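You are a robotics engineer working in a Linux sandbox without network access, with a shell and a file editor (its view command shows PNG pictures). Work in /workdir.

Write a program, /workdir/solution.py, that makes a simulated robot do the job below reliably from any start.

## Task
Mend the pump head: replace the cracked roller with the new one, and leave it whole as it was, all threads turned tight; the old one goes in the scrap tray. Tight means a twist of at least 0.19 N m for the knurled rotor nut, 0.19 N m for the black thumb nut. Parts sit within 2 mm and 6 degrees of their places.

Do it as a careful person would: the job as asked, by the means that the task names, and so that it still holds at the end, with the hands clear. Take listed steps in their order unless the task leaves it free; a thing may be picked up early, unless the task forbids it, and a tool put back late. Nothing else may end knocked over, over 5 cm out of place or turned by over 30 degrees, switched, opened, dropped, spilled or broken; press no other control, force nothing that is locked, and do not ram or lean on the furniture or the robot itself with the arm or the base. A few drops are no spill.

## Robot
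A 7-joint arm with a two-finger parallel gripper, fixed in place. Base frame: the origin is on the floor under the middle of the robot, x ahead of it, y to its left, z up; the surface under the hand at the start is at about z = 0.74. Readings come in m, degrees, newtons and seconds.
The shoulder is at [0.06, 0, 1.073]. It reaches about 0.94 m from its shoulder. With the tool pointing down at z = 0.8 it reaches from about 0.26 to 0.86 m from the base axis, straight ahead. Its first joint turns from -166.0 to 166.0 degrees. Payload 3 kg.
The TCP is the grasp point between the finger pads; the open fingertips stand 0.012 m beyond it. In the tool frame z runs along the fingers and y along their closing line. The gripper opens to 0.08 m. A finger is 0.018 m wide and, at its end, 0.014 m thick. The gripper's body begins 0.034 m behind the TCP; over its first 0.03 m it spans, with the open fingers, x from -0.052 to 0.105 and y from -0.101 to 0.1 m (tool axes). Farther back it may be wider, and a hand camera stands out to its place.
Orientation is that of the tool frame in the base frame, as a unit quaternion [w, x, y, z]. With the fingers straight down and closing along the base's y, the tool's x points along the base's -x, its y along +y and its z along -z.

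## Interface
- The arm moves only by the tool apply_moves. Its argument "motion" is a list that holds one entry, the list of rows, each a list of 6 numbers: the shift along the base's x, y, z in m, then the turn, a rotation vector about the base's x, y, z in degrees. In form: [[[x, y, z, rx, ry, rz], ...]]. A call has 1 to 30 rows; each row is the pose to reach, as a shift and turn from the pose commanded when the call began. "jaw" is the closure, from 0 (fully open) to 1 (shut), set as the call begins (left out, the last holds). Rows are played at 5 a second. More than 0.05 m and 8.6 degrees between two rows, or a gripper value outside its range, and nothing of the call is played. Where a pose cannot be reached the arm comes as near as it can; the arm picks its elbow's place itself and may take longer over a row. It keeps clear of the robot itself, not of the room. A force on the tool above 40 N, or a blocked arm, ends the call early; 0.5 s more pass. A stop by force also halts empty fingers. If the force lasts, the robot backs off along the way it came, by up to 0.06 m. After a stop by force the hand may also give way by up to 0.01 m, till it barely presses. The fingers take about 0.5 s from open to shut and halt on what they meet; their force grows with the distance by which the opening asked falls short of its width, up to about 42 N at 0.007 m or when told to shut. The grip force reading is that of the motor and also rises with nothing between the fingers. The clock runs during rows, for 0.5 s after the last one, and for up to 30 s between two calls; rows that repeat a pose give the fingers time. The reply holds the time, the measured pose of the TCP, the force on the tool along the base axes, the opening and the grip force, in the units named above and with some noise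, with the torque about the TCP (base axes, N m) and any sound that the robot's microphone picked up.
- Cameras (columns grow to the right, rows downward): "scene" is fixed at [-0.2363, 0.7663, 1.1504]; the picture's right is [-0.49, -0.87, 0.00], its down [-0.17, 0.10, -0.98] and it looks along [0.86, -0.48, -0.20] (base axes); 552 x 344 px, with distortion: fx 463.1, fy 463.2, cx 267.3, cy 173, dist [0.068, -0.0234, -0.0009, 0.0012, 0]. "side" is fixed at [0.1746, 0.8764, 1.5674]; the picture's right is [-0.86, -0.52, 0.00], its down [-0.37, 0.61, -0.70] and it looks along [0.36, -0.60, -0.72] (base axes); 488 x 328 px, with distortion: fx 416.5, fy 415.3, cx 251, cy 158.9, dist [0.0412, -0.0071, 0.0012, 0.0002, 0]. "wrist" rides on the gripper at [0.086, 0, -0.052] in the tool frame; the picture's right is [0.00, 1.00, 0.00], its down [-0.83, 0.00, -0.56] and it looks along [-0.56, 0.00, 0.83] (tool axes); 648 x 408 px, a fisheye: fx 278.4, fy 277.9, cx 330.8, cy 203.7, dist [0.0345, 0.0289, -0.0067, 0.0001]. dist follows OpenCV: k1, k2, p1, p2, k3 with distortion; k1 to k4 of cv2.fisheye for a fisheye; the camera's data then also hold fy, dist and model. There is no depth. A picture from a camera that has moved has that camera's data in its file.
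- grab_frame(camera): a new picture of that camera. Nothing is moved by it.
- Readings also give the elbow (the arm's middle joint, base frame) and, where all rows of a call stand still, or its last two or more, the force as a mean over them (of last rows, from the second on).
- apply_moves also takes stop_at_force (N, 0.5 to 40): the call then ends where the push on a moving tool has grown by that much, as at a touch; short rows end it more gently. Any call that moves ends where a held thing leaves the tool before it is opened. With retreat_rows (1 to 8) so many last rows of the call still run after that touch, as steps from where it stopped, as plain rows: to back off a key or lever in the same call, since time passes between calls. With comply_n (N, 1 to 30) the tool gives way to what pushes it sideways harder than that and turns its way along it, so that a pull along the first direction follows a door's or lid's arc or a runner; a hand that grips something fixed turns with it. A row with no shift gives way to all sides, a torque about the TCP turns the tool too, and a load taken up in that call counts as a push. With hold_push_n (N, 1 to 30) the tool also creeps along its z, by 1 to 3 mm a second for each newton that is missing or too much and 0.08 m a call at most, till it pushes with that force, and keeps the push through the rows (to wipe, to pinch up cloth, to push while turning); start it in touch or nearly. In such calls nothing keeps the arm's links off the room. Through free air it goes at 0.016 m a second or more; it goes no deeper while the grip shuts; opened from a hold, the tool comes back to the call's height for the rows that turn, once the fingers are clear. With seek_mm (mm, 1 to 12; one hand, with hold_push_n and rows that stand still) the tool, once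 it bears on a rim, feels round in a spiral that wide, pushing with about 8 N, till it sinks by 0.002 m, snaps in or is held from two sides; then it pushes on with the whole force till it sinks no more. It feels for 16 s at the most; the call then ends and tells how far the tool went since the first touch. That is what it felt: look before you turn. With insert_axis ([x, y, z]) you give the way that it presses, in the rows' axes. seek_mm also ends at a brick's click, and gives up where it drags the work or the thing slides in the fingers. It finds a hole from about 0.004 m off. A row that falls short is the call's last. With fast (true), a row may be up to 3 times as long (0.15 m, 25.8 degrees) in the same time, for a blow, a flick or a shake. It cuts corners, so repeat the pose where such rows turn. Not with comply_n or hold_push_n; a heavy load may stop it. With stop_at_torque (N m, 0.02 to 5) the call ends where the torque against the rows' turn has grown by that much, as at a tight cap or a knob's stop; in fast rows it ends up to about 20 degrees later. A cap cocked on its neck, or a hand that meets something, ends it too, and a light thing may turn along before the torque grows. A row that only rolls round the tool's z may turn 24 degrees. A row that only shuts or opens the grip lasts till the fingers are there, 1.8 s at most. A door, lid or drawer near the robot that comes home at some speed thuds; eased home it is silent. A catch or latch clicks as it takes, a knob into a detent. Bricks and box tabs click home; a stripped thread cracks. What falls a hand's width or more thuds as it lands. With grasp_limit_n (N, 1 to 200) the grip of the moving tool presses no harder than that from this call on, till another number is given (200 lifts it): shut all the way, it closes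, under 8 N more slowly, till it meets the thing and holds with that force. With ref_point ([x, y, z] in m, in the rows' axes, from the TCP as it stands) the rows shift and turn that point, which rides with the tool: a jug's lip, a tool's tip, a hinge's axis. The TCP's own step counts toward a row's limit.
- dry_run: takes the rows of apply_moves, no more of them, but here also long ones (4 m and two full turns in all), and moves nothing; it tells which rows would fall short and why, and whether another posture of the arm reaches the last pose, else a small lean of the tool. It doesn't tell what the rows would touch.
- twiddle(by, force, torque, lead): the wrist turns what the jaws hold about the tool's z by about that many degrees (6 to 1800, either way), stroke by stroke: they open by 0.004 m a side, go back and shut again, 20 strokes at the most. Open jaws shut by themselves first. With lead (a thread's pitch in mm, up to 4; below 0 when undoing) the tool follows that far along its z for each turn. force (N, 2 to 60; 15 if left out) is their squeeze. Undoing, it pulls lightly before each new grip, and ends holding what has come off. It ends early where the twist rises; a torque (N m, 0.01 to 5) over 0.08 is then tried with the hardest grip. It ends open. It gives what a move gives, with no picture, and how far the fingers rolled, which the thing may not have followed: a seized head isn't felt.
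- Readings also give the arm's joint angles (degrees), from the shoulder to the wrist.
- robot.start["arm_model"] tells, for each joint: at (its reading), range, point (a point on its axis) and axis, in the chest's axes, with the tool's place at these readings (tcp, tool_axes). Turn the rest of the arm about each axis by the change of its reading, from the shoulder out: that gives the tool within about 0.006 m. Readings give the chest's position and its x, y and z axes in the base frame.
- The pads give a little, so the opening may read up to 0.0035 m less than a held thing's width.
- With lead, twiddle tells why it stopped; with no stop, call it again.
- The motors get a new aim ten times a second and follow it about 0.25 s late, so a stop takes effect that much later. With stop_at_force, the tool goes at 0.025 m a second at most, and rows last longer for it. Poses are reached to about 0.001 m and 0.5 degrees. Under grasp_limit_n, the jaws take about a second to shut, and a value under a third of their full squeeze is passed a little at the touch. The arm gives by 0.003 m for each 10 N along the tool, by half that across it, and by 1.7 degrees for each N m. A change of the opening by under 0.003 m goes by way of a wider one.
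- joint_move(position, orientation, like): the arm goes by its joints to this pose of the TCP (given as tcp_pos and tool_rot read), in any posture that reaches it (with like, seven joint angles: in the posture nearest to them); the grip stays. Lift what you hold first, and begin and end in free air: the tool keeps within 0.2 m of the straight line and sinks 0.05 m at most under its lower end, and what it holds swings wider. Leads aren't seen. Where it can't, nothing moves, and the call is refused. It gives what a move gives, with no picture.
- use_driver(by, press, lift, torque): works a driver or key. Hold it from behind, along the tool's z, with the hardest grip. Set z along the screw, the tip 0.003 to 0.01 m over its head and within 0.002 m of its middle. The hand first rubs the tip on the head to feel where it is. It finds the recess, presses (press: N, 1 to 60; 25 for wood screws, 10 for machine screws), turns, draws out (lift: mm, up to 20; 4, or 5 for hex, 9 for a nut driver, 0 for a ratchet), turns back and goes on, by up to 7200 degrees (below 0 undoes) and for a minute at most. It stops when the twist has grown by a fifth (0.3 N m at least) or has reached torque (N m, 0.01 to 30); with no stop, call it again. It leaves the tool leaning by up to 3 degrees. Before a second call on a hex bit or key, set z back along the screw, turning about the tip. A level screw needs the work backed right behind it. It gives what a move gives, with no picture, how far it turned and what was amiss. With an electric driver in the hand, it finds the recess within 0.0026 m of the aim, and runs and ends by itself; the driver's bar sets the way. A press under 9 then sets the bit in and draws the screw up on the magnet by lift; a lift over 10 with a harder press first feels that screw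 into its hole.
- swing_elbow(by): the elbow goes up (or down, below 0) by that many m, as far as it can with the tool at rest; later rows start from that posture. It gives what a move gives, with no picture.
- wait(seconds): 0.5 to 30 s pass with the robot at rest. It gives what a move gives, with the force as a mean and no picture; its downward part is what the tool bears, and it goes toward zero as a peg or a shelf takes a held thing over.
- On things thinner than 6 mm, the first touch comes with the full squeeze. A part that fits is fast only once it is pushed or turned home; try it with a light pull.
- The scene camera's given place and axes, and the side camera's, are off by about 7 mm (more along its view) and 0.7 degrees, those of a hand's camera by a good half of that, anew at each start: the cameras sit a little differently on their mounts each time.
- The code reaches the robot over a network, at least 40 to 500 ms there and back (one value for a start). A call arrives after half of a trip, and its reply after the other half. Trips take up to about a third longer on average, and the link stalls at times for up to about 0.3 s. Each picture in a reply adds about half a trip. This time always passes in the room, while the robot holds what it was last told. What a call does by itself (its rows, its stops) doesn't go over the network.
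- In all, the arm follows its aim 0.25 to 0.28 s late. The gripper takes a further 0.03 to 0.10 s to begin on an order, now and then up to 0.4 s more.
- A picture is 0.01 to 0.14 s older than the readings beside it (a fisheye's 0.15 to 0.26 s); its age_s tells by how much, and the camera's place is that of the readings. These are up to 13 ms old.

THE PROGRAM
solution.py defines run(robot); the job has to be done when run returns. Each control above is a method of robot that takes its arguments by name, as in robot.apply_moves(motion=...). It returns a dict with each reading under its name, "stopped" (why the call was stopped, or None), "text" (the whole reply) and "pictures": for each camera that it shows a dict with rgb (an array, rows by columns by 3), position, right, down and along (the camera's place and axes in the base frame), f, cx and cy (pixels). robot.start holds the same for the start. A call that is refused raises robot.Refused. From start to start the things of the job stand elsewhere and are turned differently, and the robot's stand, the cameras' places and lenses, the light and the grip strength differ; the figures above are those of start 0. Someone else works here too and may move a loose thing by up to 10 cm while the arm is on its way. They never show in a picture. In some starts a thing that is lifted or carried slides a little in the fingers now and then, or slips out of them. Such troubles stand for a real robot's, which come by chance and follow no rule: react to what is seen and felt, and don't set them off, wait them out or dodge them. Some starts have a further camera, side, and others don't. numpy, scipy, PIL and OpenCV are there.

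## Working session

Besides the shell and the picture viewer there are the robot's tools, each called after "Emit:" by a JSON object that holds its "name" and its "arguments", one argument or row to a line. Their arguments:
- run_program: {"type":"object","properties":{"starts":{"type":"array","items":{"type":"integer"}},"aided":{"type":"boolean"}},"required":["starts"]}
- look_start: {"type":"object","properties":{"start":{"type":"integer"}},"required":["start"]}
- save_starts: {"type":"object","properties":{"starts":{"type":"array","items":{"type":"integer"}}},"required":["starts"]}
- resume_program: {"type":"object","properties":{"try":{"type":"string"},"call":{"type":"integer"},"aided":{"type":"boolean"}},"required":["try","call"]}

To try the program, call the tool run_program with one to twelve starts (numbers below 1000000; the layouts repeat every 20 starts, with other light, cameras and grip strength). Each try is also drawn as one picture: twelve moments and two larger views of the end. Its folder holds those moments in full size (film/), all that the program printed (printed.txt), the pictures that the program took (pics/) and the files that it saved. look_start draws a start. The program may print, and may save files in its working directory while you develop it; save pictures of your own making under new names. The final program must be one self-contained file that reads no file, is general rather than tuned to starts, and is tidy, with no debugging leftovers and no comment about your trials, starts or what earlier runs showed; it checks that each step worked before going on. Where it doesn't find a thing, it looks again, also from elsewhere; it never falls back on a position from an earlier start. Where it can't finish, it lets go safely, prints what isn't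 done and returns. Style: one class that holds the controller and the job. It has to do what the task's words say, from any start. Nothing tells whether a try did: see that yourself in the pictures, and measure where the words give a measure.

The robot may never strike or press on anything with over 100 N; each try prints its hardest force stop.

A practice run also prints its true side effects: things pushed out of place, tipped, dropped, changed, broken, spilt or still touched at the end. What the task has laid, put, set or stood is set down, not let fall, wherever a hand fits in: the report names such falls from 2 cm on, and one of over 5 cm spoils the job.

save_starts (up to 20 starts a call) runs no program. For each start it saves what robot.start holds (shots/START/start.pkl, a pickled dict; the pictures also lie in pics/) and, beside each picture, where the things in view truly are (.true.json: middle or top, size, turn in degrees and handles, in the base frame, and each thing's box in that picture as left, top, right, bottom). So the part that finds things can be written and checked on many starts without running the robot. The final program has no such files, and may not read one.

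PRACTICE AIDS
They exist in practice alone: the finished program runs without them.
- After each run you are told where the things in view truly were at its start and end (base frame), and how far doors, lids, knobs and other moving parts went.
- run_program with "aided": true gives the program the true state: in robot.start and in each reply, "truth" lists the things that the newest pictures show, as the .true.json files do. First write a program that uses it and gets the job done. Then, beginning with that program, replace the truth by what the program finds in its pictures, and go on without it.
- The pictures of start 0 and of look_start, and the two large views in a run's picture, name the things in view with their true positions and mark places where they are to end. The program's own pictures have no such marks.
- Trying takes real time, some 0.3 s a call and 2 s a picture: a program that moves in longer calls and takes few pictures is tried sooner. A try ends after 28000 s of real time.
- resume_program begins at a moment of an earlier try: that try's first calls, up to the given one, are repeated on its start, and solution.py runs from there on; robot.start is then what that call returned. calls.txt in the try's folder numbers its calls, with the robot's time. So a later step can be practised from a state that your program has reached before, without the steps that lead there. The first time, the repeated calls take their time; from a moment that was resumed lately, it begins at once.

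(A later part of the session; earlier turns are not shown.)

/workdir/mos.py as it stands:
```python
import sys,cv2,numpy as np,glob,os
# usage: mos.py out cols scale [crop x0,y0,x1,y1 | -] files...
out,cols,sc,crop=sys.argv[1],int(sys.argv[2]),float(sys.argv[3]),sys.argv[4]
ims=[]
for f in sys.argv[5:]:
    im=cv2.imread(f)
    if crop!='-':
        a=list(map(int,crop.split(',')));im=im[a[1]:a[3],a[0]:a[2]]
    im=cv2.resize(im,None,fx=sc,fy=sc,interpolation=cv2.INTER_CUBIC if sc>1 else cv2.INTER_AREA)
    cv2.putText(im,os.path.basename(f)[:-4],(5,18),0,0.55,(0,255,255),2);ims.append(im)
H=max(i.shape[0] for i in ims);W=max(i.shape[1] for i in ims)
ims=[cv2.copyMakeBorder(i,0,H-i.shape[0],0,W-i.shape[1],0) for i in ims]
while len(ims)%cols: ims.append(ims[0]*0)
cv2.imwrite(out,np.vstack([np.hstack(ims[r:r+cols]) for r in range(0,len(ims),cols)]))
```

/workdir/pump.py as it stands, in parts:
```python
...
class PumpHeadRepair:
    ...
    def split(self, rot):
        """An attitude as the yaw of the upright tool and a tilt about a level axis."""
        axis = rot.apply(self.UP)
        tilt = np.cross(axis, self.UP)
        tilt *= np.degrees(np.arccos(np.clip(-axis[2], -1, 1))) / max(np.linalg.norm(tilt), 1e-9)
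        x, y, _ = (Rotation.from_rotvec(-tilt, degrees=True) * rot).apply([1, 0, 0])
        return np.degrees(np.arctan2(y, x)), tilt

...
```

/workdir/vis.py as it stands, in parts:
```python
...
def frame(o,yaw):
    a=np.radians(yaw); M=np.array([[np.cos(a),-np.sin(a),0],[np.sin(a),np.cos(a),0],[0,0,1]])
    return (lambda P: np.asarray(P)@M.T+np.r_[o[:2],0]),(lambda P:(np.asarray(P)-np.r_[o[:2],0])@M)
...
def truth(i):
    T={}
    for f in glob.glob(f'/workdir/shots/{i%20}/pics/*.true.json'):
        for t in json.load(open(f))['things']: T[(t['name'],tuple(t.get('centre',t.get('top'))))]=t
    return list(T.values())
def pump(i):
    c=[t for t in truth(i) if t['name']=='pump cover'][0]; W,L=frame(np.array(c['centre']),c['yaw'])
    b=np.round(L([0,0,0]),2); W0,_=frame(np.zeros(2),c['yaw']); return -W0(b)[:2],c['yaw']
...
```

```bash
cd /workdir; awk '/> remove rotor plate/{f=1} f' runs/012_start0/log.txt | cut -c1-200 | head -60
```

```text
 237  510.6  > remove rotor plate
 237  510.6   > free_spot rotor plate
 238  513.4    . apply 8  [  21.2 -224.8  216. ] j7=-11 F=[-0.1  0.1  0.8] Mz=0.0 w=35.6  
 239  514.8    . wait  {'seconds': 0.6} [  21.4 -225.2  215.8] j7=-11 F=[ 0.  -0.1  0.1] Mz=-0.02 w=35.6  
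 240  514.8    . picture 28
 240  514.8   < free_spot rotor plate = [562.9 247.7 739.3 314.7] cpu 0.1
 240  514.8   > take_off rotor plate 0
 240  514.8    > track_pump
 241  517.7     . apply 8  [ -0.2  -2.7 215.2] j7=7 F=[-0.3 -0.5  0.2] Mz=-0.03 w=35.6  
 242  519.1     . wait  {'seconds': 0.6} [ -0.1  -2.8 215.4] j7=7 F=[0.1 0.1 0. ] Mz=0.0 w=35.6  
 243  519.1     . picture 29
 243  519.1     < fit = ([614.3 445.2 739.3 314.7], 0.92) cpu 0.0
 243  519.1    < track_pump = view cpu 0.0
 243  519.1    pump [614.3 445.2 739.3 314.7]
 243  519.1    < stance rotor plate = (584.67, 0) cpu 0.0
 244  520.7    . apply 2 {'jaw': 0.55} [ -0.2  -1.  215.6] j7=7 F=[-0.3 -0.4  0.3] Mz=-0.01 w=35.6  
 244  520.7    > grasp rotor plate [614.3 445.2 863.3] rot
 245  525.1     . apply 17 {'stop_at_force': 4} [ -0.9   1.5 138.3] j7=9 F=[0.2 0.4 0.9] Mz=0.0 w=35.6 r 17: TOUCH 
 245  525.1    < grasp rotor plate = False cpu 0.0
 245  525.1   < take_off rotor plate = False cpu 0.1
 245  525.1   > feel rotor plate
 246  526.7    . apply 4  [ -1.1   1.4 159.7] j7=9 F=[-0.2  0.2 -0.1] Mz=0.0 w=35.6  
 247  527.9    . apply 2 {'jaw': 0.85} [  0.2   0.5 160.3] j7=9 F=[ 0.   0.3 -0.2] Mz=0.0 w=12.4  
 248  530.1    . apply 7 {'stop_at_force': 5} [  0.3   0.6 138.6] j7=9 F=[-0.7  0.6  2.5] Mz=0.01 w=12.4  
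 249  531.4    . apply 7 {'stop_at_force': 4} [  0.2   0.7 138.6] j7=9 F=[0.4 0.  0.2] Mz=0.02 w=12.4 r 2: TOUCH 
 250  533.6    . apply 7  [  0.9   0.6 215.1] j7=7 F=[0.7 0.6 0.5] Mz=0.01 w=12.4  
 250  533.6   < feel rotor plate = 5.34 cpu 0.0
 250  533.6   > take_off rotor plate 5.34
 250  533.6    > track_pump
 251  534.7     . apply 2  [  0.8   0.5 214.9] j7=7 F=[ 0.9 -0.2  0.2] Mz=0.0 w=12.4  
 252  536.1     . wait  {'seconds': 0.6} [  0.8   0.5 214.9] j7=7 F=[ 0.1  0.1 -0. ] Mz=0.01 w=12.4  
 253  536.1     . picture 30
 253  536.1     < fit = ([614.8 445.2 739.3 314.6], 0.93) cpu 0.0
 253  536.1    < track_pump = view cpu 0.0
 253  536.1    pump [614.3 445.2 739.3 314.7]
 253  536.1    < stance rotor plate = (584.67, 0) cpu 0.0
 254  537.9    . apply 2 {'jaw': 0.55} [  0.8   0.5 214.9] j7=7 F=[0.  0.  0.3] Mz=0.0 w=36.7  
 254  537.9    > grasp rotor plate [614.3 445.2 868.6] rot
 255  541.9     . apply 16 {'stop_at_force': 4} [ -0.1   0.3 141.9] j7=9 F=[-0.1 -0.6 -0.2] Mz=0.0 w=36.7  
 256  543.5     . apply 6 {'stop_at_force': 4} [ -0.1   0.6 138.6] j7=9 F=[ 0.  -0.5  0.2] Mz=-0.03 w=36.7 r 4: TOUCH 
 256  543.5    < grasp rotor plate = False cpu 0.0
 256  543.5   < take_off rotor plate = False cpu 0.1
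 256  543.5   > feel rotor plate
 257  545.1    . apply 4  [  0.6   1.7 160. ] j7=8 F=[ 0.7  0.1 -0.7] Mz=0.0 w=36.7  
 258  546.5    . apply 2 {'jaw': 0.85} [  0.4   1.2 159.7] j7=8 F=[-0.2  0.9  0.1] Mz=0.05 w=12.5  
 259  547.8    . apply 3 {'stop_at_force': 5} [ -0.  -1. 160.] j7=8 F=[-0.1  0.2 -0.5] Mz=0.01 w=12.5  
 260  549.2    . apply 3 {'stop_at_force': 5} [ -0.3  -0.3 159.6] j7=8 F=[ 0.3 -0.8 -0.9] Mz=0.0 w=12.5  
 261  551.4    . apply 7 {'stop_at_force': 5} [ -0.8  -0.1 138.4] j7=9 F=[-1.5 -1.4  2.4] Mz=-0.09 w=12.5  
 262  552.8    . apply 7 {'stop_at_force': 4} [ -0.9  -0.  138.4] j7=9 F=[-0.4 -0.8  0.8] Mz=0.05 w=12.5 r 3: TOUCH 
 263  555.0    . apply 7  [ -0.6   0.1 212.9] j7=7 F=[ 0.  -0.1  0.8] Mz=-0.02 w=12.5  
 263  555.0   < feel rotor plate = 5.14 cpu 0.0
 263  555.0   > take_off rotor plate 5.14
 263  555.0    > track_pump
 264  556.1     . apply 2  [ -0.7   0.  213.9] j7=7 F=[-0.3 -0.5  0.3] Mz=0.0 w=12.5  
 265  557.5     . wait  {'seconds': 0.6} [ -0.7   0.  213.9] j7=7 F=[-0.1  0.1  0.1] Mz=0.01 w=12.5  
 266  557.5     . picture 31
 266  557.5     < fit = ([614.6 445.2 739.3 314.6], 0.92) cpu 0.0
 266  557.5    < track_pump = view cpu 0.0
 266  557.5    pump [614.3 445.2 739.3 314.7]
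 266  557.5    < stance rotor plate = (584.67, 0) cpu 0.0
```

```bash
cd /workdir; cat > lg.sh <<'EOF'
#!/bin/bash
# condensed log: top-level steps
grep -E '^ *[0-9]+ +[0-9.]+ {1,3}[<!] |leaflets \[|T approach|T inhand' $1/log.txt | grep -vE '< (fit|candidates|stance|free_spot|park|find_leaflets|find_tray)' | sed -E 's/ cpu [0-9.]+//' | cut -c1-150
EOF
chmod +x lg.sh; ./lg.sh runs/012_start3 | head -150
```

```text
  24   38.0   < find_pump = None
  30   48.5   leaflets [array([-748.7,  229.3,    0. ]), array([128.1, 155.6,   0. ])]
  42   67.9  < survey = None
  76  155.6   < take_off thumb nut = True
  84  177.9  < remove thumb nut = None
 118  263.0   < take_off thumb nut = True
 126  285.7  < remove thumb nut = None
 137  304.8   < take_off spacer = True
 144  323.6  < remove spacer = None
 155  342.8   < take_off spacer = True
 162  361.6  < remove spacer = None
 173  382.3   < take_off cover = True
 180  401.0  < remove cover = None
 218  501.2   < take_off rotor nut = True
 226  523.4  < remove rotor nut = None
 229  527.2  < find_rotor_angle = None
 240  551.2   < take_off rotor plate = True
 247  569.7  < remove rotor plate = None
 250  573.5  < find_cracked_roller = None
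 258  593.5   < take_off cracked roller = True
 262  600.9     T inhand cracked roller true [ 0.1  0.5 28.5] believed [ 0.2  0.  28.2] tilt 0 twist -0.1
 268  616.4   < discard = None
 268  616.4  < remove cracked roller = None
 275  629.9    T approach new roller err [0.  0.5 0.5] yaw err -39.0 tilt 0
 279  640.9   < pick_up new roller = None
 282  645.1     T inhand new roller true [-0.1 -0.3 28.3] believed [-0.6 -0.  27.7] tilt 0 twist -173.1
 288  663.1   < insert new roller = True
 294  674.0   < feel new roller = 0.11
 294  674.0  < install new roller = None
 302  690.5    T approach rotor plate err [ 1.3 -4.6 -0.9] yaw err -30.3 tilt 0
 306  701.7   < pick_up rotor plate = None
 309  706.0     T inhand rotor plate true [-2.2  3.7 18.9] believed [-0.2  0.  19.7] tilt 0 twist -29.8
 315  722.0   < insert rotor plate = True
 321  732.7   < feel rotor plate = 0.61
 321  732.7  < install rotor plate = None
 329  748.2    T approach rotor nut err [ 0.3  0.5 -0.3] yaw err -71.0 tilt 0
 333  759.4   < pick_up rotor nut = None
 336  763.7     T inhand rotor nut true [ 0.4 -0.5 15.6] believed [-0.2 -0.  16.4] tilt 0 twist 153.8
 341  779.3   < insert rotor nut = True
 732 1392.4   < screw_on rotor nut = True
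 738 1403.4   < feel rotor nut = 0.61
 738 1403.4  < install rotor nut = None
 746 1421.4    T approach cover err [ 0.5 -0.4  0. ] yaw err -0.1 tilt 0
 750 1432.8   < pick_up cover = None
 753 1437.8     T inhand cover true [-0.2 -0.1 20. ] believed [-0.  -0.  20.1] tilt 0 twist -0.1
 763 1457.0   < insert cover = True
 770 1468.7   < feel cover = 0.01
 770 1468.7  < install cover = None
 778 1484.9    T approach spacer err [ 0.8  0.6 -0.7] yaw err 51.0 tilt 0
 782 1495.9   < pick_up spacer = None
 785 1501.1     T inhand spacer true [ 1.7 -0.  12.1] believed [ 0.3 -0.  13.3] tilt 0 twist -84.0
 789 1511.3   < insert spacer = True
 795 1521.1   < feel spacer = 0.21
 795 1521.1  < install spacer = None
 803 1537.0    T approach spacer err [ 0.1  0.2 -0.6] yaw err 45.0 tilt 0
 807 1547.9   < pick_up spacer = None
 810 1552.8     T inhand spacer true [ 1.4  0.3 12.6] believed [ 0.6 -0.  13.6] tilt 0 twist -90.0
 817 1567.4   < insert spacer = True
 824 1578.6   < feel spacer = -0.09
 824 1578.6  < install spacer = None
 832 1594.6    T approach thumb nut err [ 0.  -0.4  0.4] yaw err -118.0 tilt 0
 837 1607.3   < pick_up thumb nut = None
 840 1612.0     T inhand thumb nut true [-0.3  0.1 14.1] believed [-0.3 -0.  13.8] tilt 0 twist 106.0
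 844 1624.7   < insert thumb nut = True
1453 2558.8   < screw_on thumb nut = True
1459 2568.6   < feel thumb nut = 0.11
1459 2568.6  < install thumb nut = None
1467 2584.7    T approach thumb nut err [ 0.3 -0.4  0.1] yaw err -120.0 tilt 0
1471 2595.9   < pick_up thumb nut = None
1474 2600.6     T inhand thumb nut true [-0.6  0.2 13.8] believed [-0.3 -0.  13.7] tilt 0 twist 104.8
1479 2615.4   < insert thumb nut = True
1864 3222.4   < screw_on thumb nut = True
1870 3232.5   < feel thumb nut = 0.01
1870 3232.5  < install thumb nut = None
1871 3234.4  < withdraw = None
```

```bash
cd /workdir; awk '/> insert rotor nut/{f=1} f' runs/012_start3/log.txt | cut -c1-230 | head -40; awk '/> screw_on thumb nut/{f=1} f' runs/012_start3/log.txt | grep -E 'stop_at_torque' | cut -c1-260 | head -16
```

```text
 333  759.4   > insert rotor nut
 333  759.4    > track_pump
 334  762.2     . apply 9  [  0.3   0.6 214.7] j7=-28 F=[ 0.4  0.7 -0.6] Mz=-0.01 w=24.9  
 335  763.7     . wait  {'seconds': 0.6} [  0.2   0.5 214.7] j7=-28 F=[-0.2  0.   0.1] Mz=0.0 w=24.9  
 336  763.7     . picture 41
 336  763.7     T inhand rotor nut true [ 0.4 -0.5 15.6] believed [-0.2 -0.  16.4] tilt 0 twist 153.8
 336  763.7     < fit = ([544.4 445.3 739.9 315. ], 0.96) cpu 0.0
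 336  763.7    < track_pump = view cpu 0.0
 336  763.7    pump [544.4 445.4 739.9 315. ]
 337  767.9    . apply 13  [ -0.2   0.4 215. ] j7=-122 F=[ 0.8 -0.4 -0.3] Mz=-0.02 w=24.9  
 338  771.4    . apply 13  [ -0.2   0.4 214.7] j7=-208 F=[-0.1  0.6 -0.2] Mz=-0.03 w=24.9  
 339  774.9    . apply 13 {'stop_at_force': 4} [ -0.3   0.8 156.5] j7=-209 F=[-0.1  0.4 -0.4] Mz=0.0 w=24.9  
 340  776.4    . apply 3 {'stop_at_force': 5} [  0.3   0.4 155.4] j7=-209 F=[0.  0.2 0. ] Mz=-0.01 w=24.9  
 341  779.3    . apply 10 {'stop_at_force': 3} [ -0.1  -0.1 144.9] j7=-209 F=[-0.5 -0.6 -0.5] Mz=-0.01 w=24.9 r 10: TOUCH 
 341  779.3   < insert rotor nut = True cpu 0.1
 341  779.3   > screw_on rotor nut
 342  784.3    . apply 15 {'stop_at_torque': 0.15, 'hold_push_n': 4, 'jaw': 1.0} [ -0.1   0.  143.8] j7=78 F=[-0.4 -0.1  2.7] Mz=0.0 w=24.9  
 343  788.0    . apply 13 {'jaw': 0.57} [ -0.1   0.3 142.1] j7=-185 F=[-0.6 -0.3  0.5] Mz=0.01 w=35.1  
 344  789.4    . apply 2  [ -0.3   0.2 142. ] j7=-184 F=[-0.7  0.4 -0.4] Mz=-0.01 w=35.1  
 345  794.8    . apply 14 {'stop_at_torque': 0.15, 'hold_push_n': 4, 'jaw': 1.0} [ -0.2   0.2 140.8] j7=83 F=[0.4 0.  3.2] Mz=0.02 w=24.3  
 346  798.7    . apply 14 {'jaw': 0.57} [  0.   -0.3 140.3] j7=-186 F=[ 0.5 -0.1  0.6] Mz=-0.04 w=34.4  
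 347  800.0    . apply 2  [ -0.4  -0.2 141. ] j7=-185 F=[-0.4 -0.6  0.6] Mz=0.02 w=34.4  
 348  804.0    . apply 14 {'stop_at_torque': 0.15, 'jaw': 1.0} [  0.3  -0.2 140. ] j7=85 F=[ 3.9 -1.1  0.2] Mz=0.01 w=24.7  
 349  808.0    . apply 14 {'jaw': 0.57} [ -0.2   0.2 140.3] j7=-186 F=[0.1 0.2 0.6] Mz=-0.03 w=34.9  
 350  809.3    . apply 2  [ -0.9  -0.2 142.6] j7=-185 F=[ 0.5  0.3 -0.3] Mz=0.0 w=34.9  
 351  813.2    . apply 14 {'stop_at_torque': 0.15, 'jaw': 1.0} [  0.   -0.1 141.7] j7=85 F=[ 5.2 -0.4  0.6] Mz=-0.04 w=24.6  
 352  817.6    . apply 14 {'jaw': 0.57} [  0.1  -0.2 142.3] j7=-186 F=[ 0.  -0.2 -0.3] Mz=-0.07 w=34.3  
 353  819.0    . apply 2  [ -0.3  -0.8 142.5] j7=-186 F=[-0.1 -0.2  0.3] Mz=0.02 w=34.3  
 354  822.9    . apply 14 {'stop_at_torque': 0.15, 'jaw': 1.0} [  0.5  -0.2 141.5] j7=86 F=[-0.9 -4.2  0. ] Mz=-0.04 w=24.9  
 355  826.8    . apply 14 {'jaw': 0.57} [ -0.   -0.2 142.9] j7=-186 F=[ 0.  -0.3 -0.7] Mz=-0.01 w=35.1  
 356  828.1    . apply 2  [ -0.1  -0.1 143. ] j7=-186 F=[ 0.1  0.1 -0.1] Mz=0.0 w=35.1  
 357  832.3    . apply 14 {'stop_at_torque': 0.15, 'jaw': 1.0} [ -0.2  -0.2 142.2] j7=85 F=[-0.4 -0.7  0.1] Mz=0.04 w=23.8  
 358  836.4    . apply 14 {'jaw': 0.57} [ -0.7  -0.3 142.6] j7=-186 F=[-0.7  0.2  0.1] Mz=0.0 w=34.0  
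 359  837.7    . apply 2  [ -0.9  -0.3 142.3] j7=-185 F=[-0.2  0.3  0.1] Mz=0.0 w=34.0  
 360  842.6    . apply 14 {'stop_at_torque': 0.15, 'jaw': 1.0} [ -0.   -0.2 141.4] j7=86 F=[-0.7 -0.6 -2.8] Mz=0.0 w=24.9  
 361  847.3    . apply 14 {'jaw': 0.57} [ -0.7  -0.  142.5] j7=-185 F=[ 0.   0.  -0.4] Mz=0.01 w=34.9  
 362  848.6    . apply 2  [ -0.7  -0.  142.6] j7=-185 F=[-0.2  0.4  0.1] Mz=0.0 w=34.9  
 363  852.7    . apply 25 {'stop_at_torque': 0.15, 'jaw': 1.0} [ -0.2   0.5 142.1] j7=-47 F=[ 0.9  0.1 -0.9] Mz=-0.06 w=24.2 r 15: the torque grew by the amount asked; the commanded pose is now the measured one 
 363  852.7    > tighten
 364  854.0     . apply 2  [ -0.2   0.5 142.1] j7=-40 F=[ 0.4 -0.3 -0.1] Mz=0.19 w=24.2  
 845 1629.6    . apply 15 {'stop_at_torque': 0.15, 'hold_push_n': 4, 'jaw': 1.0} [ 68.6   0.  180.3] j7=79 F=[-0.3 -0.8  3.6] Mz=-0.01 w=24.5  
 848 1640.1    . apply 14 {'stop_at_torque': 0.15, 'hold_push_n': 4, 'jaw': 1.0} [ 68.4   0.4 177.1] j7=83 F=[-2.3  1.7  3.9] Mz=0.0 w=25.2  
 851 1650.1    . apply 14 {'stop_at_torque': 0.15, 'jaw': 1.0} [ 69.2   0.2 177.6] j7=84 F=[ 0.2 -1.7 -0.9] Mz=-0.04 w=24.6  
 854 1659.2    . apply 14 {'stop_at_torque': 0.15, 'jaw': 1.0} [ 68.9   0.4 177.2] j7=84 F=[-3.4  1.6 -0.6] Mz=-0.01 w=25.1  
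 857 1668.4    . apply 14 {'stop_at_torque': 0.15, 'jaw': 1.0} [ 68.9   0.1 176.9] j7=85 F=[-1.1 -0.8  0.8] Mz=-0.02 w=24.8  
 860 1677.6    . apply 14 {'stop_at_torque': 0.15, 'jaw': 1.0} [ 69.4  -0.1 175.6] j7=84 F=[-2.  -1.1  0.1] Mz=-0.01 w=24.6  
 863 1686.8    . apply 14 {'stop_at_torque': 0.15, 'jaw': 1.0} [ 68.9  -0.1 175.4] j7=86 F=[ 0.5 -0.3 -0.8] Mz=-0.05 w=24.7  
 866 1696.2    . apply 25 {'stop_at_torque': 0.15, 'jaw': 1.0} [ 69.3  -0.3 174.6] j7=-43 F=[ 0.7 -0.7 -0.6] Mz=-0.04 w=24.4 r 15: the torque grew by the amount asked; the commanded pose is now the measured one 
 932 1795.0    . apply 25 {'stop_at_torque': 0.15, 'jaw': 1.0} [ 69.3  -0.1 174.3] j7=-185 F=[0.7 2.1 0.5] Mz=-0.12 w=24.8 r 3: the torque grew by the amount asked; the commanded pose is now the measured one 
1079 2010.1    . apply 25 {'stop_at_torque': 0.15, 'jaw': 1.0} [ 69.7  -0.3 174.2] j7=-184 F=[-0.4 -0.3 -0.2] Mz=-0.29 w=24.5 r 3: the torque grew by the amount asked; the commanded pose is now the measured one 
1223 2221.1    . apply 25 {'stop_at_torque': 0.15, 'jaw': 1.0} [ 69.1  -1.2 174.8] j7=-180 F=[ 0.6 -1.2 -0.3] Mz=-0.11 w=24.4 r 3: the torque grew by the amount asked; the commanded pose is now the measured one 
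1375 2444.1    . apply 25 {'stop_at_torque': 0.15, 'hold_push_n': 4, 'jaw': 1.0} [ 69.9  -0.7 174.7] j7=-185 F=[-0.1 -0.1  0. ] Mz=-0.18 w=25.1 r 3: the torque grew by the amount asked; the commanded pose is now the measured one 
1480 2620.3    . apply 15 {'stop_at_torque': 0.15, 'hold_push_n': 4, 'jaw': 1.0} [-69.5   0.  180. ] j7=79 F=[0.6 0.4 2.9] Mz=0.0 w=24.3  
1483 2630.8    . apply 14 {'stop_at_torque': 0.15, 'hold_push_n': 4, 'jaw': 1.0} [-69.5  -0.1 177.8] j7=82 F=[-1.1  1.1  2.5] Mz=-0.02 w=24.9  
1486 2640.2    . apply 14 {'stop_at_torque': 0.15, 'jaw': 1.0} [-69.5   0.  177.8] j7=84 F=[-1.3 -0.3  0.5] Mz=-0.01 w=25.1  
1489 2650.3    . apply 14 {'stop_at_torque': 0.15, 'jaw': 1.0} [-69.5  -0.3 176.9] j7=84 F=[ 0.6  0.1 -2.9] Mz=-0.03 w=24.5  
```

```bash
cd /workdir; awk '/> unscrew thumb nut/{f=1} f' runs/012_start3/log.txt | cut -c1-150 | head -44
```

```text
  52   85.4    > unscrew thumb nut 0
  53   88.3     . apply 10 {'jaw': 1.0} [-68.9  -0.3 175.9] j7=-185 F=[-4.5 -3.9  3.5] Mz=0.04 w=25.1  
  54   92.5     . apply 14 {'jaw': 0.57} [-69.3  -0.2 175.3] j7=80 F=[-0.2 -0.4 -0.5] Mz=-0.04 w=35.0  
  55   93.8     . apply 2  [-68.8   0.5 174.2] j7=80 F=[ 0.3  0.2 -0.2] Mz=-0.01 w=35.0  
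  56   97.5     . apply 13 {'jaw': 1.0} [-69.   -0.2 175.2] j7=-180 F=[-0.3 -2.   2.1] Mz=-0.01 w=24.7  
  57  101.2     . apply 13 {'jaw': 0.57} [-69.1  -0.2 174.6] j7=80 F=[-1.3  0.3  0.6] Mz=0.01 w=34.4  
  58  102.6     . apply 2  [-68.5   0.  175.9] j7=79 F=[-0.3  0.3 -0.1] Mz=0.01 w=34.4  
  59  106.3     . apply 13 {'jaw': 1.0} [-68.9  -0.5 176.6] j7=-180 F=[-1.4 -2.6  1.4] Mz=0.01 w=25.1  
  60  110.9     . apply 13 {'jaw': 0.57} [-69.    0.1 175.1] j7=80 F=[-0.4  0.1 -0.3] Mz=0.0 w=34.7  
  61  112.2     . apply 2  [-68.7   0.2 175.1] j7=80 F=[-0.6  0.1  0. ] Mz=0.01 w=34.7  
  62  115.9     . apply 13 {'jaw': 1.0} [-69.   -0.5 176.3] j7=-180 F=[-3.8 -4.6  3. ] Mz=-0.01 w=24.9  
  63  120.3     . apply 13 {'jaw': 0.57} [-68.8  -0.1 175.5] j7=81 F=[-0.5  0.5 -0.4] Mz=0.01 w=35.2  
  64  121.6     . apply 2  [-68.6   0.1 176.7] j7=80 F=[ 0.1 -0.5 -0.3] Mz=-0.03 w=35.2  
  65  125.3     . apply 13 {'jaw': 1.0} [-68.8  -0.5 177.4] j7=-180 F=[-3.7 -4.   2.4] Mz=0.02 w=24.2  
  66  129.5     . apply 13 {'jaw': 0.57} [-69.    0.6 176.6] j7=80 F=[0.1 0.5 0.6] Mz=0.01 w=34.3  
  67  130.8     . apply 2  [-68.8   0.5 176.4] j7=80 F=[-0.5  1.4 -0.2] Mz=0.0 w=34.3  
  68  134.5     . apply 13 {'jaw': 1.0} [-69.2  -0.5 177.5] j7=-180 F=[-3.7 -2.6  0.3] Mz=0.02 w=25.1  
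  69  138.3     . apply 13 {'jaw': 0.57} [-69.1   0.  176.8] j7=80 F=[-0.5  0.   0. ] Mz=0.02 w=35.0  
  70  139.6     . apply 2  [-69.2   0.2 178.1] j7=80 F=[ 0.7  0.  -0.3] Mz=0.0 w=35.0  
  71  143.3     . apply 13 {'jaw': 1.0} [-69.3  -0.3 178.7] j7=-180 F=[ 0.3 -0.6  2.2] Mz=-0.01 w=25.0  
  72  147.0     . apply 13 {'jaw': 0.57} [-69.2  -0.6 178.4] j7=80 F=[0.5 0.1 0.7] Mz=0.03 w=34.8  
  73  148.4     . apply 2  [-69.2  -0.5 178.3] j7=80 F=[0.  0.5 0. ] Mz=0.05 w=34.8  
  74  152.1     . apply 13 {'jaw': 1.0} [-69.3  -0.2 179.1] j7=-180 F=[-2.5 -0.6  1.9] Mz=0.01 w=24.4  
  75  154.0     . apply 5 {'stop_at_force': 6} [-68.7  -0.2 184.7] j7=-180 F=[-1.1 -0.3  0.2] Mz=0.02 w=24.4  
  75  154.0    < unscrew thumb nut = 912.07 cpu 0.1
  76  155.6    . apply 3 {'stop_at_force': 10} [-69.3   0.5 190.2] j7=-180 F=[0.5 0.2 0.3] Mz=-0.01 w=24.4  
  76  155.6   < take_off thumb nut = True cpu 0.1
  76  155.6   > park [345.4 296.5 739.9 315. ]
  76  155.6    > put_down [345.4 296.5 739.9 225. ] 225.01
  77  157.1     . apply 3  [-69.1  -0.1 214.8] j7=-181 F=[-0.2 -1.1 -0.5] Mz=0.04 w=24.4  
  78  160.8     . apply 14  [ -51.  -132.   214.1] j7=-87 F=[ 0.  -0.5 -0.1] Mz=0.04 w=24.4  
  79  164.3     . apply 13  [ -35.1 -245.   214.4] j7=-10 F=[-0.5 -1.1 -0.4] Mz=-0.04 w=24.4  
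  80  167.1     . apply 9  [ -36.  -245.8   71.9] j7=20 F=[ 1.2 -0.5 -0.9] Mz=-0.01 w=24.4  
  81  170.2     . apply 11 {'stop_at_force': 4} [ -35.9 -245.5   26.3] j7=30 F=[0.1 0.6 0.2] Mz=-0.01 w=24.4  
  82  172.7     . apply 11 {'stop_at_force': 3} [ -35.3 -245.4   12.5] j7=34 F=[-0.4 -0.9  0.7] Mz=-0.02 w=24.4 r 8: TOUCH 
  83  174.0     . apply 2 {'jaw': 0.55} [ -35.4 -245.3   12.5] j7=34 F=[0.1 0.1 0.1] Mz=0.0 w=35.9  
  84  177.9     . apply 15  [ -35.6 -245.2  214.3] j7=-12 F=[-0.3 -1.2  0.2] Mz=-0.01 w=35.9  
  84  177.9    < put_down = True cpu 0.0
  84  177.9   < park = None cpu 0.0
  84  177.9  < remove thumb nut = None cpu 0.3
  84  177.9  > remove thumb nut
  84  177.9   > free_spot thumb nut
  85  179.5    . apply 3  [  17.9 -224.6  214.1] j7=-15 F=[ 0.  -0.3  0.4] Mz=0.0 w=35.9  
  86  181.0    . wait  {'seconds': 0.6} [  17.6 -224.8  214.1] j7=-15 F=[ 0.1  0.1 -0.2] Mz=0.0 w=35.9  
```

```bash
cd /workdir; cat > tq.py <<'EOF'
import sys,re
for d in sys.argv[1:]:
    on=False;out=[]
    for l in open(d+'/log.txt'):
        if '> screw_on' in l: print(d,l.strip())
        if '> tighten' in l: on=True; out=[]
        elif '< tighten' in l: on=False; print('  ',' '.join(out[:46]),'...' if len(out)>46 else '',len(out),l.split('=')[1].split()[0])
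        elif on:
            m=re.search(r'\. (\w+).*j7=(-?\d+).*Mz=(\S+)',l)
            if m: out.append(f"({m[3]})" if m[1]=='wait' else f"{m[2]}:{m[3]}")
EOF
python3 tq.py runs/012_start3 runs/012_start7 | cut -c1-520 | head -24
```

```text
runs/012_start3 341  779.3   > screw_on rotor nut
   -40:0.19 -36:0.23 -33:0.42 (0.26) (0.1) (0.1) -28:0.43 (0.26) (0.21) (0.13) -24:0.25 -21:0.25 -20:0.23 -17:0.2 -13:0.17 -8:0.04 -0:0.35 (0.26) (0.13) (0.08) 6:0.36 (0.24) (0.16) (0.07) 11:0.29 (0.09) (0.2) (0.0) 19:0.1 27:0.21 30:0.37 (0.09) (0.08) (0.23) 37:0.26 38:0.27 (0.23) (-0.04) (0.01) 47:0.14 53:0.04 60:0.38 (0.28) (0.12) (0.16) 65:0.28 ... 69 False
   -178:0.16 -173:-0.01 -166:0.19 -162:0.44 (0.22) (0.16) (0.08) -157:0.24 -154:0.29 (0.09) (0.02) (-0.11) -147:-0.08 -140:0.26 -138:0.38 (0.22) (0.29) (0.16) -135:0.34 (0.27) (0.14) (0.29) -133:0.35 (0.23) (0.07) (0.2) -128:0.28 (0.11) (0.04) (0.18) -120:0.08 -113:0.16 -108:0.39 (0.23) (0.2) (0.21) -105:0.4 (0.21) (0.14) (0.22) -101:0.24 -98:0.18 -94:0.18 -89:0.05 -82:0.21 -79:0.38 ... 144 False
   -182:0.32 (0.16) (0.06) (0.22) -176:0.28 (0.06) (0.13) (0.12) -169:0.07 -162:0.25 -160:0.29 (0.14) (0.35) (0.08) -156:0.34 (0.17) (0.21) (0.08) -151:0.27 (0.17) (0.04) (0.07) -143:0.15 -138:-0.04 -131:0.33 (0.19) (0.26) (0.2) -128:0.41 (0.3) (0.19) (0.14) -124:0.34 (0.19) (0.13) (0.15) -119:0.24 -116:0.12 -109:0.08 -102:0.35 (0.3) (0.23) (0.16) -100:0.23 -97:0.39 (0.16) ... 143 False
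   -178:0.3 (0.34) (0.29) (0.33)  4 True
runs/012_start3 844 1624.7   > screw_on thumb nut
   -36:0.1 -28:0.05 -21:0.21 -18:0.31 (0.14) (0.2) (0.12) -12:0.32 (0.22) (0.03) (-0.04) -4:0.43 (0.04) (0.21) (0.2) 1:0.45 (0.27) (0.11) (0.2) 6:0.37 (0.11) (0.02) (0.16) 14:0.21 17:0.19 22:0.07 29:0.46 (0.3) (0.1) (0.17) 33:0.35 (0.25) (0.06) (0.13) 39:0.28 (0.25) (0.13) (0.19) 44:0.18 48:0.17 54:-0.04 61:0.42 (0.2) (0.2) (0.21) 65:0.25 ... 63 False
   -178:0.08 -170:0.16 -166:0.32 (0.33) (0.25) (0.15) -164:0.53 (0.36) (0.26) (0.12) -162:0.39 (0.1) (0.1) (0.25) -156:0.19 -152:0.24 -150:0.11 -142:0.04 -136:0.37 (0.25) (0.25) (0.17) -133:0.34 (0.16) (0.13) (0.25) -128:0.32 (0.22) (0.07) (0.17) -123:0.33 (0.1) (0.03) (-0.07) -115:0.04 -108:0.34 (0.26) (0.19) (0.1) -104:0.44 (0.22) (0.2) (0.15) -99:0.32 (0.12) (0.1) ... 144 False
   -177:0.37 (0.22) (0.18) (0.03) -172:0.21 -168:0.24 -166:0.21 -162:-0.05 -155:0.28 (0.25) (0.04) (-0.03) -148:0.47 (0.15) (0.3) (0.26) -146:0.38 (0.22) (0.24) (-0.03) -140:0.13 -133:-0.02 -126:0.34 (0.14) (0.17) (0.2) -122:0.42 (0.25) (0.19) (0.16) -118:0.32 (0.17) (0.2) (0.0) -111:0.14 -105:0.09 -98:0.31 (0.25) (0.09) (0.13) -92:0.39 (0.2) (0.21) (0.11) -88:0.25 -86:0.26 ... 141 False
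   -173:0.45 (0.14) (0.27) (0.31) -171:0.4 (0.27) (0.26) (0.2) -169:0.22 -166:0.39 (0.06) (0.25) (0.14) -160:0.21 -157:0.12 -150:0.09 -143:0.48 (0.31) (0.25) (0.13) -140:0.43 (0.19) (0.07) (0.07) -133:0.32 (0.03) (0.18) (0.06) -126:-0.09 -118:0.4 (0.31) (0.15) (0.2) -116:0.53 (0.23) (0.28) (0.11) -112:0.42 (0.18) (0.12) (0.08) -106:0.2 -102:0.14 -96:0.09 -89:0.53 (0.29) ... 149 False
   -178:0.06 -171:0.36 (0.21) (0.26) (0.11) -167:0.5 (0.26) (0.1) (0.08) -161:0.43 (0.22) (0.2) (0.15) -157:0.03 -150:0.08 -143:0.39 (0.13) (0.05) (0.19) -136:0.36 (0.24) (0.17) (0.15) -132:0.4 (0.07) (0.04) (0.14) -124:0.17 -119:0.02 -112:0.52 (0.28) (0.19) (0.22) -110:0.46 (0.19) (0.19) (0.15) -105:0.41 (0.17) (0.17) (0.03) -98:0.08 -90:0.0 -84:0.38 (0.36) (0.27) ... 78 True
runs/012_start3 1479 2615.4   > screw_on thumb nut
   -32:0.21 -28:0.15 -23:0.21 -20:0.25 -18:0.27 (-0.01) (0.13) (0.16) -10:0.28 (0.18) (0.19) (0.13) -5:0.24 -3:0.45 (0.21) (0.13) (0.24) 1:0.28 (0.24) (0.13) (0.13) 7:0.3 (0.0) (0.15) (-0.04) 14:0.2 18:0.11 25:0.37 (0.06) (0.19) (0.11) 32:0.45 (0.14) (0.1) (0.09) 39:0.27 (0.24) (0.08) (0.0) 47:0.19 52:0.13 58:0.33 (0.14) (0.09) (0.13) 65:0.35 ... 65 False
   -177:0.22 -174:0.01 -167:0.5 (0.27) (0.16) (0.14) -163:0.43 (0.22) (0.08) (0.33) -160:0.41 (0.24) (0.23) (0.0) -154:0.28 (-0.02) (-0.1) (0.06) -146:0.1 -140:0.28 (0.23) (0.14) (0.1) -134:0.3 (0.15) (0.19) (0.24) -130:0.34 (0.23) (0.01) (0.04) -123:0.17 -118:0.16 -113:0.22 -110:0.3 (0.23) (0.12) (0.17) -105:0.44 (0.22) (0.21) (0.13) -101:0.28 (0.23) (0.04) (0.06) ... 144 False
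   -178:0.32 (0.02) (0.16) (0.03) -170:0.08 -163:0.08 -156:0.31 (0.16) (0.22) (0.27) -153:0.4 (0.16) (0.06) (0.21) -147:0.3 (0.01) (0.13) (-0.08) -139:0.03 -132:0.14 -127:0.53 (0.18) (0.23) (0.27) -124:0.5 (0.17) (0.16) (0.11) -118:0.32 (0.04) (-0.02) (0.06) -110:0.19 -106:0.01 -99:0.49 (0.24) (0.23) (0.15) -95:0.35 (0.23) (0.17) (0.15) -91:0.22 -88:0.21 -84:0.25 -83:0.1 ... 141 False
   -175:0.46 (0.33) (0.36) (0.25)  4 True
runs/012_start7 374  824.3   > screw_on rotor nut
   -36:0.38 (0.18) (0.11) (0.17) -30:0.3 (0.19) (0.15) (0.14) -24:0.31 (0.16) (0.18) (0.12) -19:0.17 -14:0.09 -6:0.22 -3:0.34 (0.27) (0.11) (0.01) 4:0.18 8:0.3 (0.28) (0.16) (-0.01) 14:0.08 22:0.15 28:0.31 (0.29) (0.23) (0.09) 31:0.33 (0.27) (0.25) (0.22) 34:0.34 (0.07) (0.12) (0.07) 42:0.14 48:0.09 55:0.27 (0.18) (0.17) (0.17) 60:0.36 (0.25) ... 69 False
   -177:-0.01 -170:0.24 -168:0.49 (0.34) (0.09) (0.1) -163:0.3 (0.3) (0.09) (0.26) -160:0.22 -157:0.22 -154:0.21 -151:0.07 -143:0.07 -136:0.27 (0.18) (0.1) (0.1) -129:0.27 (0.04) (-0.05) (-0.04) -122:0.01 -115:0.23 -112:0.31 (0.26) (0.11) (0.19) -108:0.32 (0.15) (0.22) (0.04) -102:0.19 -98:0.2 -94:0.07 -86:0.23 -84:0.27 (0.2) (0.2) (0.12) -79:0.28 (0.15) (0.09) (0.19) -73:0.32 ... 134 False
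   -178:0.27 (0.17) (0.1) (0.18) -173:0.0 -165:0.23 -163:0.32 (0.3) (0.19) (0.08) -159:0.44 (0.28) (0.23) (0.14) -156:0.39 (0.23) (-0.01) (0.18) -150:0.13 -143:0.0 -136:0.27 (0.14) (0.23) (0.04) -130:0.3 (0.2) (0.18) (0.23) -127:0.33 (0.09) (0.03) (0.03) -119:0.14 -113:0.04 -106:0.33 (0.2) (0.25) (0.2) -102:0.36 (0.2) (0.17) (0.14) -98:0.23 -95:0.21 -92:0.06 -84:0.0 ... 153 False
   -178:0.37 (0.12) (0.13) (0.19) -172:0.25 -170:0.09 -163:0.18 -159:0.3 (0.14) (0.1) (0.08) -152:0.26 -150:0.28 (0.15) (0.12) (-0.02) -142:0.17 -137:0.06 -130:0.31 (0.34) (0.25) (0.18) -129:0.48 (0.26) (0.17) (0.17) -125:0.32 (0.19) (0.14) (0.15) -119:0.26 -117:0.15 -112:0.13 -105:0.21 -102:0.39 (0.28) (0.24) (0.25) -100:0.44 (0.32) (0.26) (0.28) -99:0.39 (0.25) (0.18) (0.24) ... 151 False
   -177:0.41 (0.19) (0.39) (0.39)  4 True
runs/012_start7 1041 1893.7   > screw_on thumb nut
   -36:0.12 -29:0.14 -23:0.35 (0.09) (0.09) (0.07) -16:0.19 -11:0.22 -8:0.18 -4:0.17 1:0.31 (0.27) (0.1) (0.06) 6:0.35 (0.11) (0.21) (0.11) 13:0.51 (0.34) (0.1) (0.06) 18:0.34 (0.2) (0.15) (0.23) 22:0.35 (0.16) (0.11) (0.02) 30:0.11 38:0.22 40:0.4 (0.17) (0.03) (0.05) 48:0.36 (0.1) (0.19) (0.1) 55:0.22 58:0.08 66:0.09 73:0.42 (0.23) (0.18) ... 60 False
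```

```bash
cd /workdir; ls runs/012_start0/pics | head -30 | tr '\n' ' '; grep -n picture runs/012_start0/log.txt | sed -n 8,12p; python3 - <<'EOF'
from vis import *
for i in range(20):
    o,y=pump(i); W,L=frame(o,y); T=truth(i); s=f'{i:2d} pump {np.round(o*1000)} {y:4.0f} base {np.round(L([0.06,0,0])[:2]*1000)}'
    for t in T:
        c=t.get('centre',t.get('top')); l=np.round(L(c)[:2]*1000)
        if t['name'] in('pump leaflet','scrap tray','spares dish') or (t['name']=='roller' and c[2]<0.8): s+=f" | {t['name'].split()[-1]} {l[0]:.0f},{l[1]:.0f}"+(f" y{t['yaw']-y:.0f}" if t['name']=='pump leaflet' else '')
    print(s)
print([t for t in T if t['name'] in('pump leaflet','spares dish')])
EOF
```

```text
000_scene.json 000_scene.png 000_side.json 000_side.png 000_wrist.json 000_wrist.png 004_wrist.json 004_wrist.png 007_wrist.json 007_wrist.png 011_wrist.json 011_wrist.png 014_wrist.json 014_wrist.png 018_wrist.json 018_wrist.png 022_wrist.json 022_wrist.png 026_wrist.json 026_wrist.png 029_wrist.json 029_wrist.png 033_wrist.json 033_wrist.png 037_wrist.json 037_wrist.png 040_wrist.json 040_wrist.png 044_wrist.json 044_wrist.png 27:  24   35.8     . picture 8
37:  27   40.8    . picture 9
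40:  30   45.5    . picture 10
46:  33   48.9    . picture 11
49:  36   53.6    . picture 12
 0 pump [615. 445.]  -45 base [ -78. -708.] | roller -37,-179
 1 pump [544. 375.]  -45 base [ -78. -608.] | roller -329,-84
 2 pump [580. 339.]  -45 base [-128. -608.] | roller -68,150
 3 pump [544. 445.]  -45 base [ -28. -658.] | roller 139,-124
 4 pump [ 600. -220.]  -90 base [-220. -540.] | roller -32,-200
 5 pump [544. 445.]  -45 base [ -28. -658.] | roller -178,63
 6 pump [615. 375.]  -45 base [-128. -658.] | roller -31,-136
 7 pump [544. 445.]  -45 base [ -28. -658.] | roller -303,-80
 8 pump [651. 410.]  -45 base [-128. -708.] | roller -169,88
 9 pump [544. 445.]  -45 base [ -28. -658.] | roller -208,120 | dish -200,-20
10 pump [580. 410.]  -45 base [ -78. -658.] | roller -49,-124
11 pump [120. 600.]    0 base [ -60. -600.] | roller -26,-130 | dish -200,-20
12 pump [580. 339.]  -45 base [-128. -608.] | roller -38,-125
13 pump [615. 304.]  -45 base [-178. -608.] | roller -151,-139
14 pump [544. 375.]  -45 base [ -78. -608.] | roller -41,135
15 pump [651. 410.]  -45 base [-128. -708.] | roller -174,-132
16 pump [615. 375.]  -45 base [-128. -658.] | roller -127,-182
17 pump [ 600. -170.]  -90 base [-170. -540.] | roller -241,-17
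18 pump [170. 600.]    0 base [-110. -600.] | roller -20,-107
19 pump [700. -20.]  -90 base [ -20. -640.] | roller -187,161
[]
```

```bash
cd /workdir; python3 mos.py tmp/m.png 3 0.8 - runs/012_start0/pics/033_wrist.png runs/012_start0/pics/037_wrist.png runs/012_start3/pics/033_wrist.png $(ls runs/009_start2/pics/*wrist.png | sed -n 2p) $(ls runs/009_start14/pics/*wrist.png | sed -n 2p) $(ls runs/009_start19/pics/*wrist.png | sed -n 3p) $(ls runs/009_start9/pics/*wrist.png | sed -n 3p) $(ls runs/009_start8/pics/*wrist.png | sed -n 3p) $(ls runs/009_start17/pics/*wrist.png | sed -n 2p)
```

```text
[ WARN:0@0.036] global loadsave.cpp:275 findDecoder imread_('runs/012_start3/pics/033_wrist.png'): can't open/read file: check file path/integrity
Traceback (most recent call last):
  File "/workdir/mos.py", line 9, in <module>
    im=cv2.resize(im,None,fx=sc,fy=sc,interpolation=cv2.INTER_CUBIC if sc>1 else cv2.INTER_AREA)
cv2.error: OpenCV(4.12.0) /io/opencv/modules/imgproc/src/resize.cpp:4208: error: (-215:Assertion failed) !ssize.empty() in function 'resize'
```

View /workdir/tmp/m.png

```text
The path /workdir/tmp/m.png does not exist. Please provide a valid path.
```

```bash
cd /workdir; w(){ ls runs/$1/pics/*wrist.png | sed -n $2p; }; python3 mos.py tmp/m.png 3 0.8 - $(w 012_start0 10) $(w 012_start0 11) $(w 012_start3 10) $(w 009_start2 2) $(w 009_start14 2) $(w 009_start19 3) $(w 009_start9 3) $(w 009_start8 3) $(w 009_start17 2); ls runs/012_start3/pics | wc -l
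```

```text
118
```

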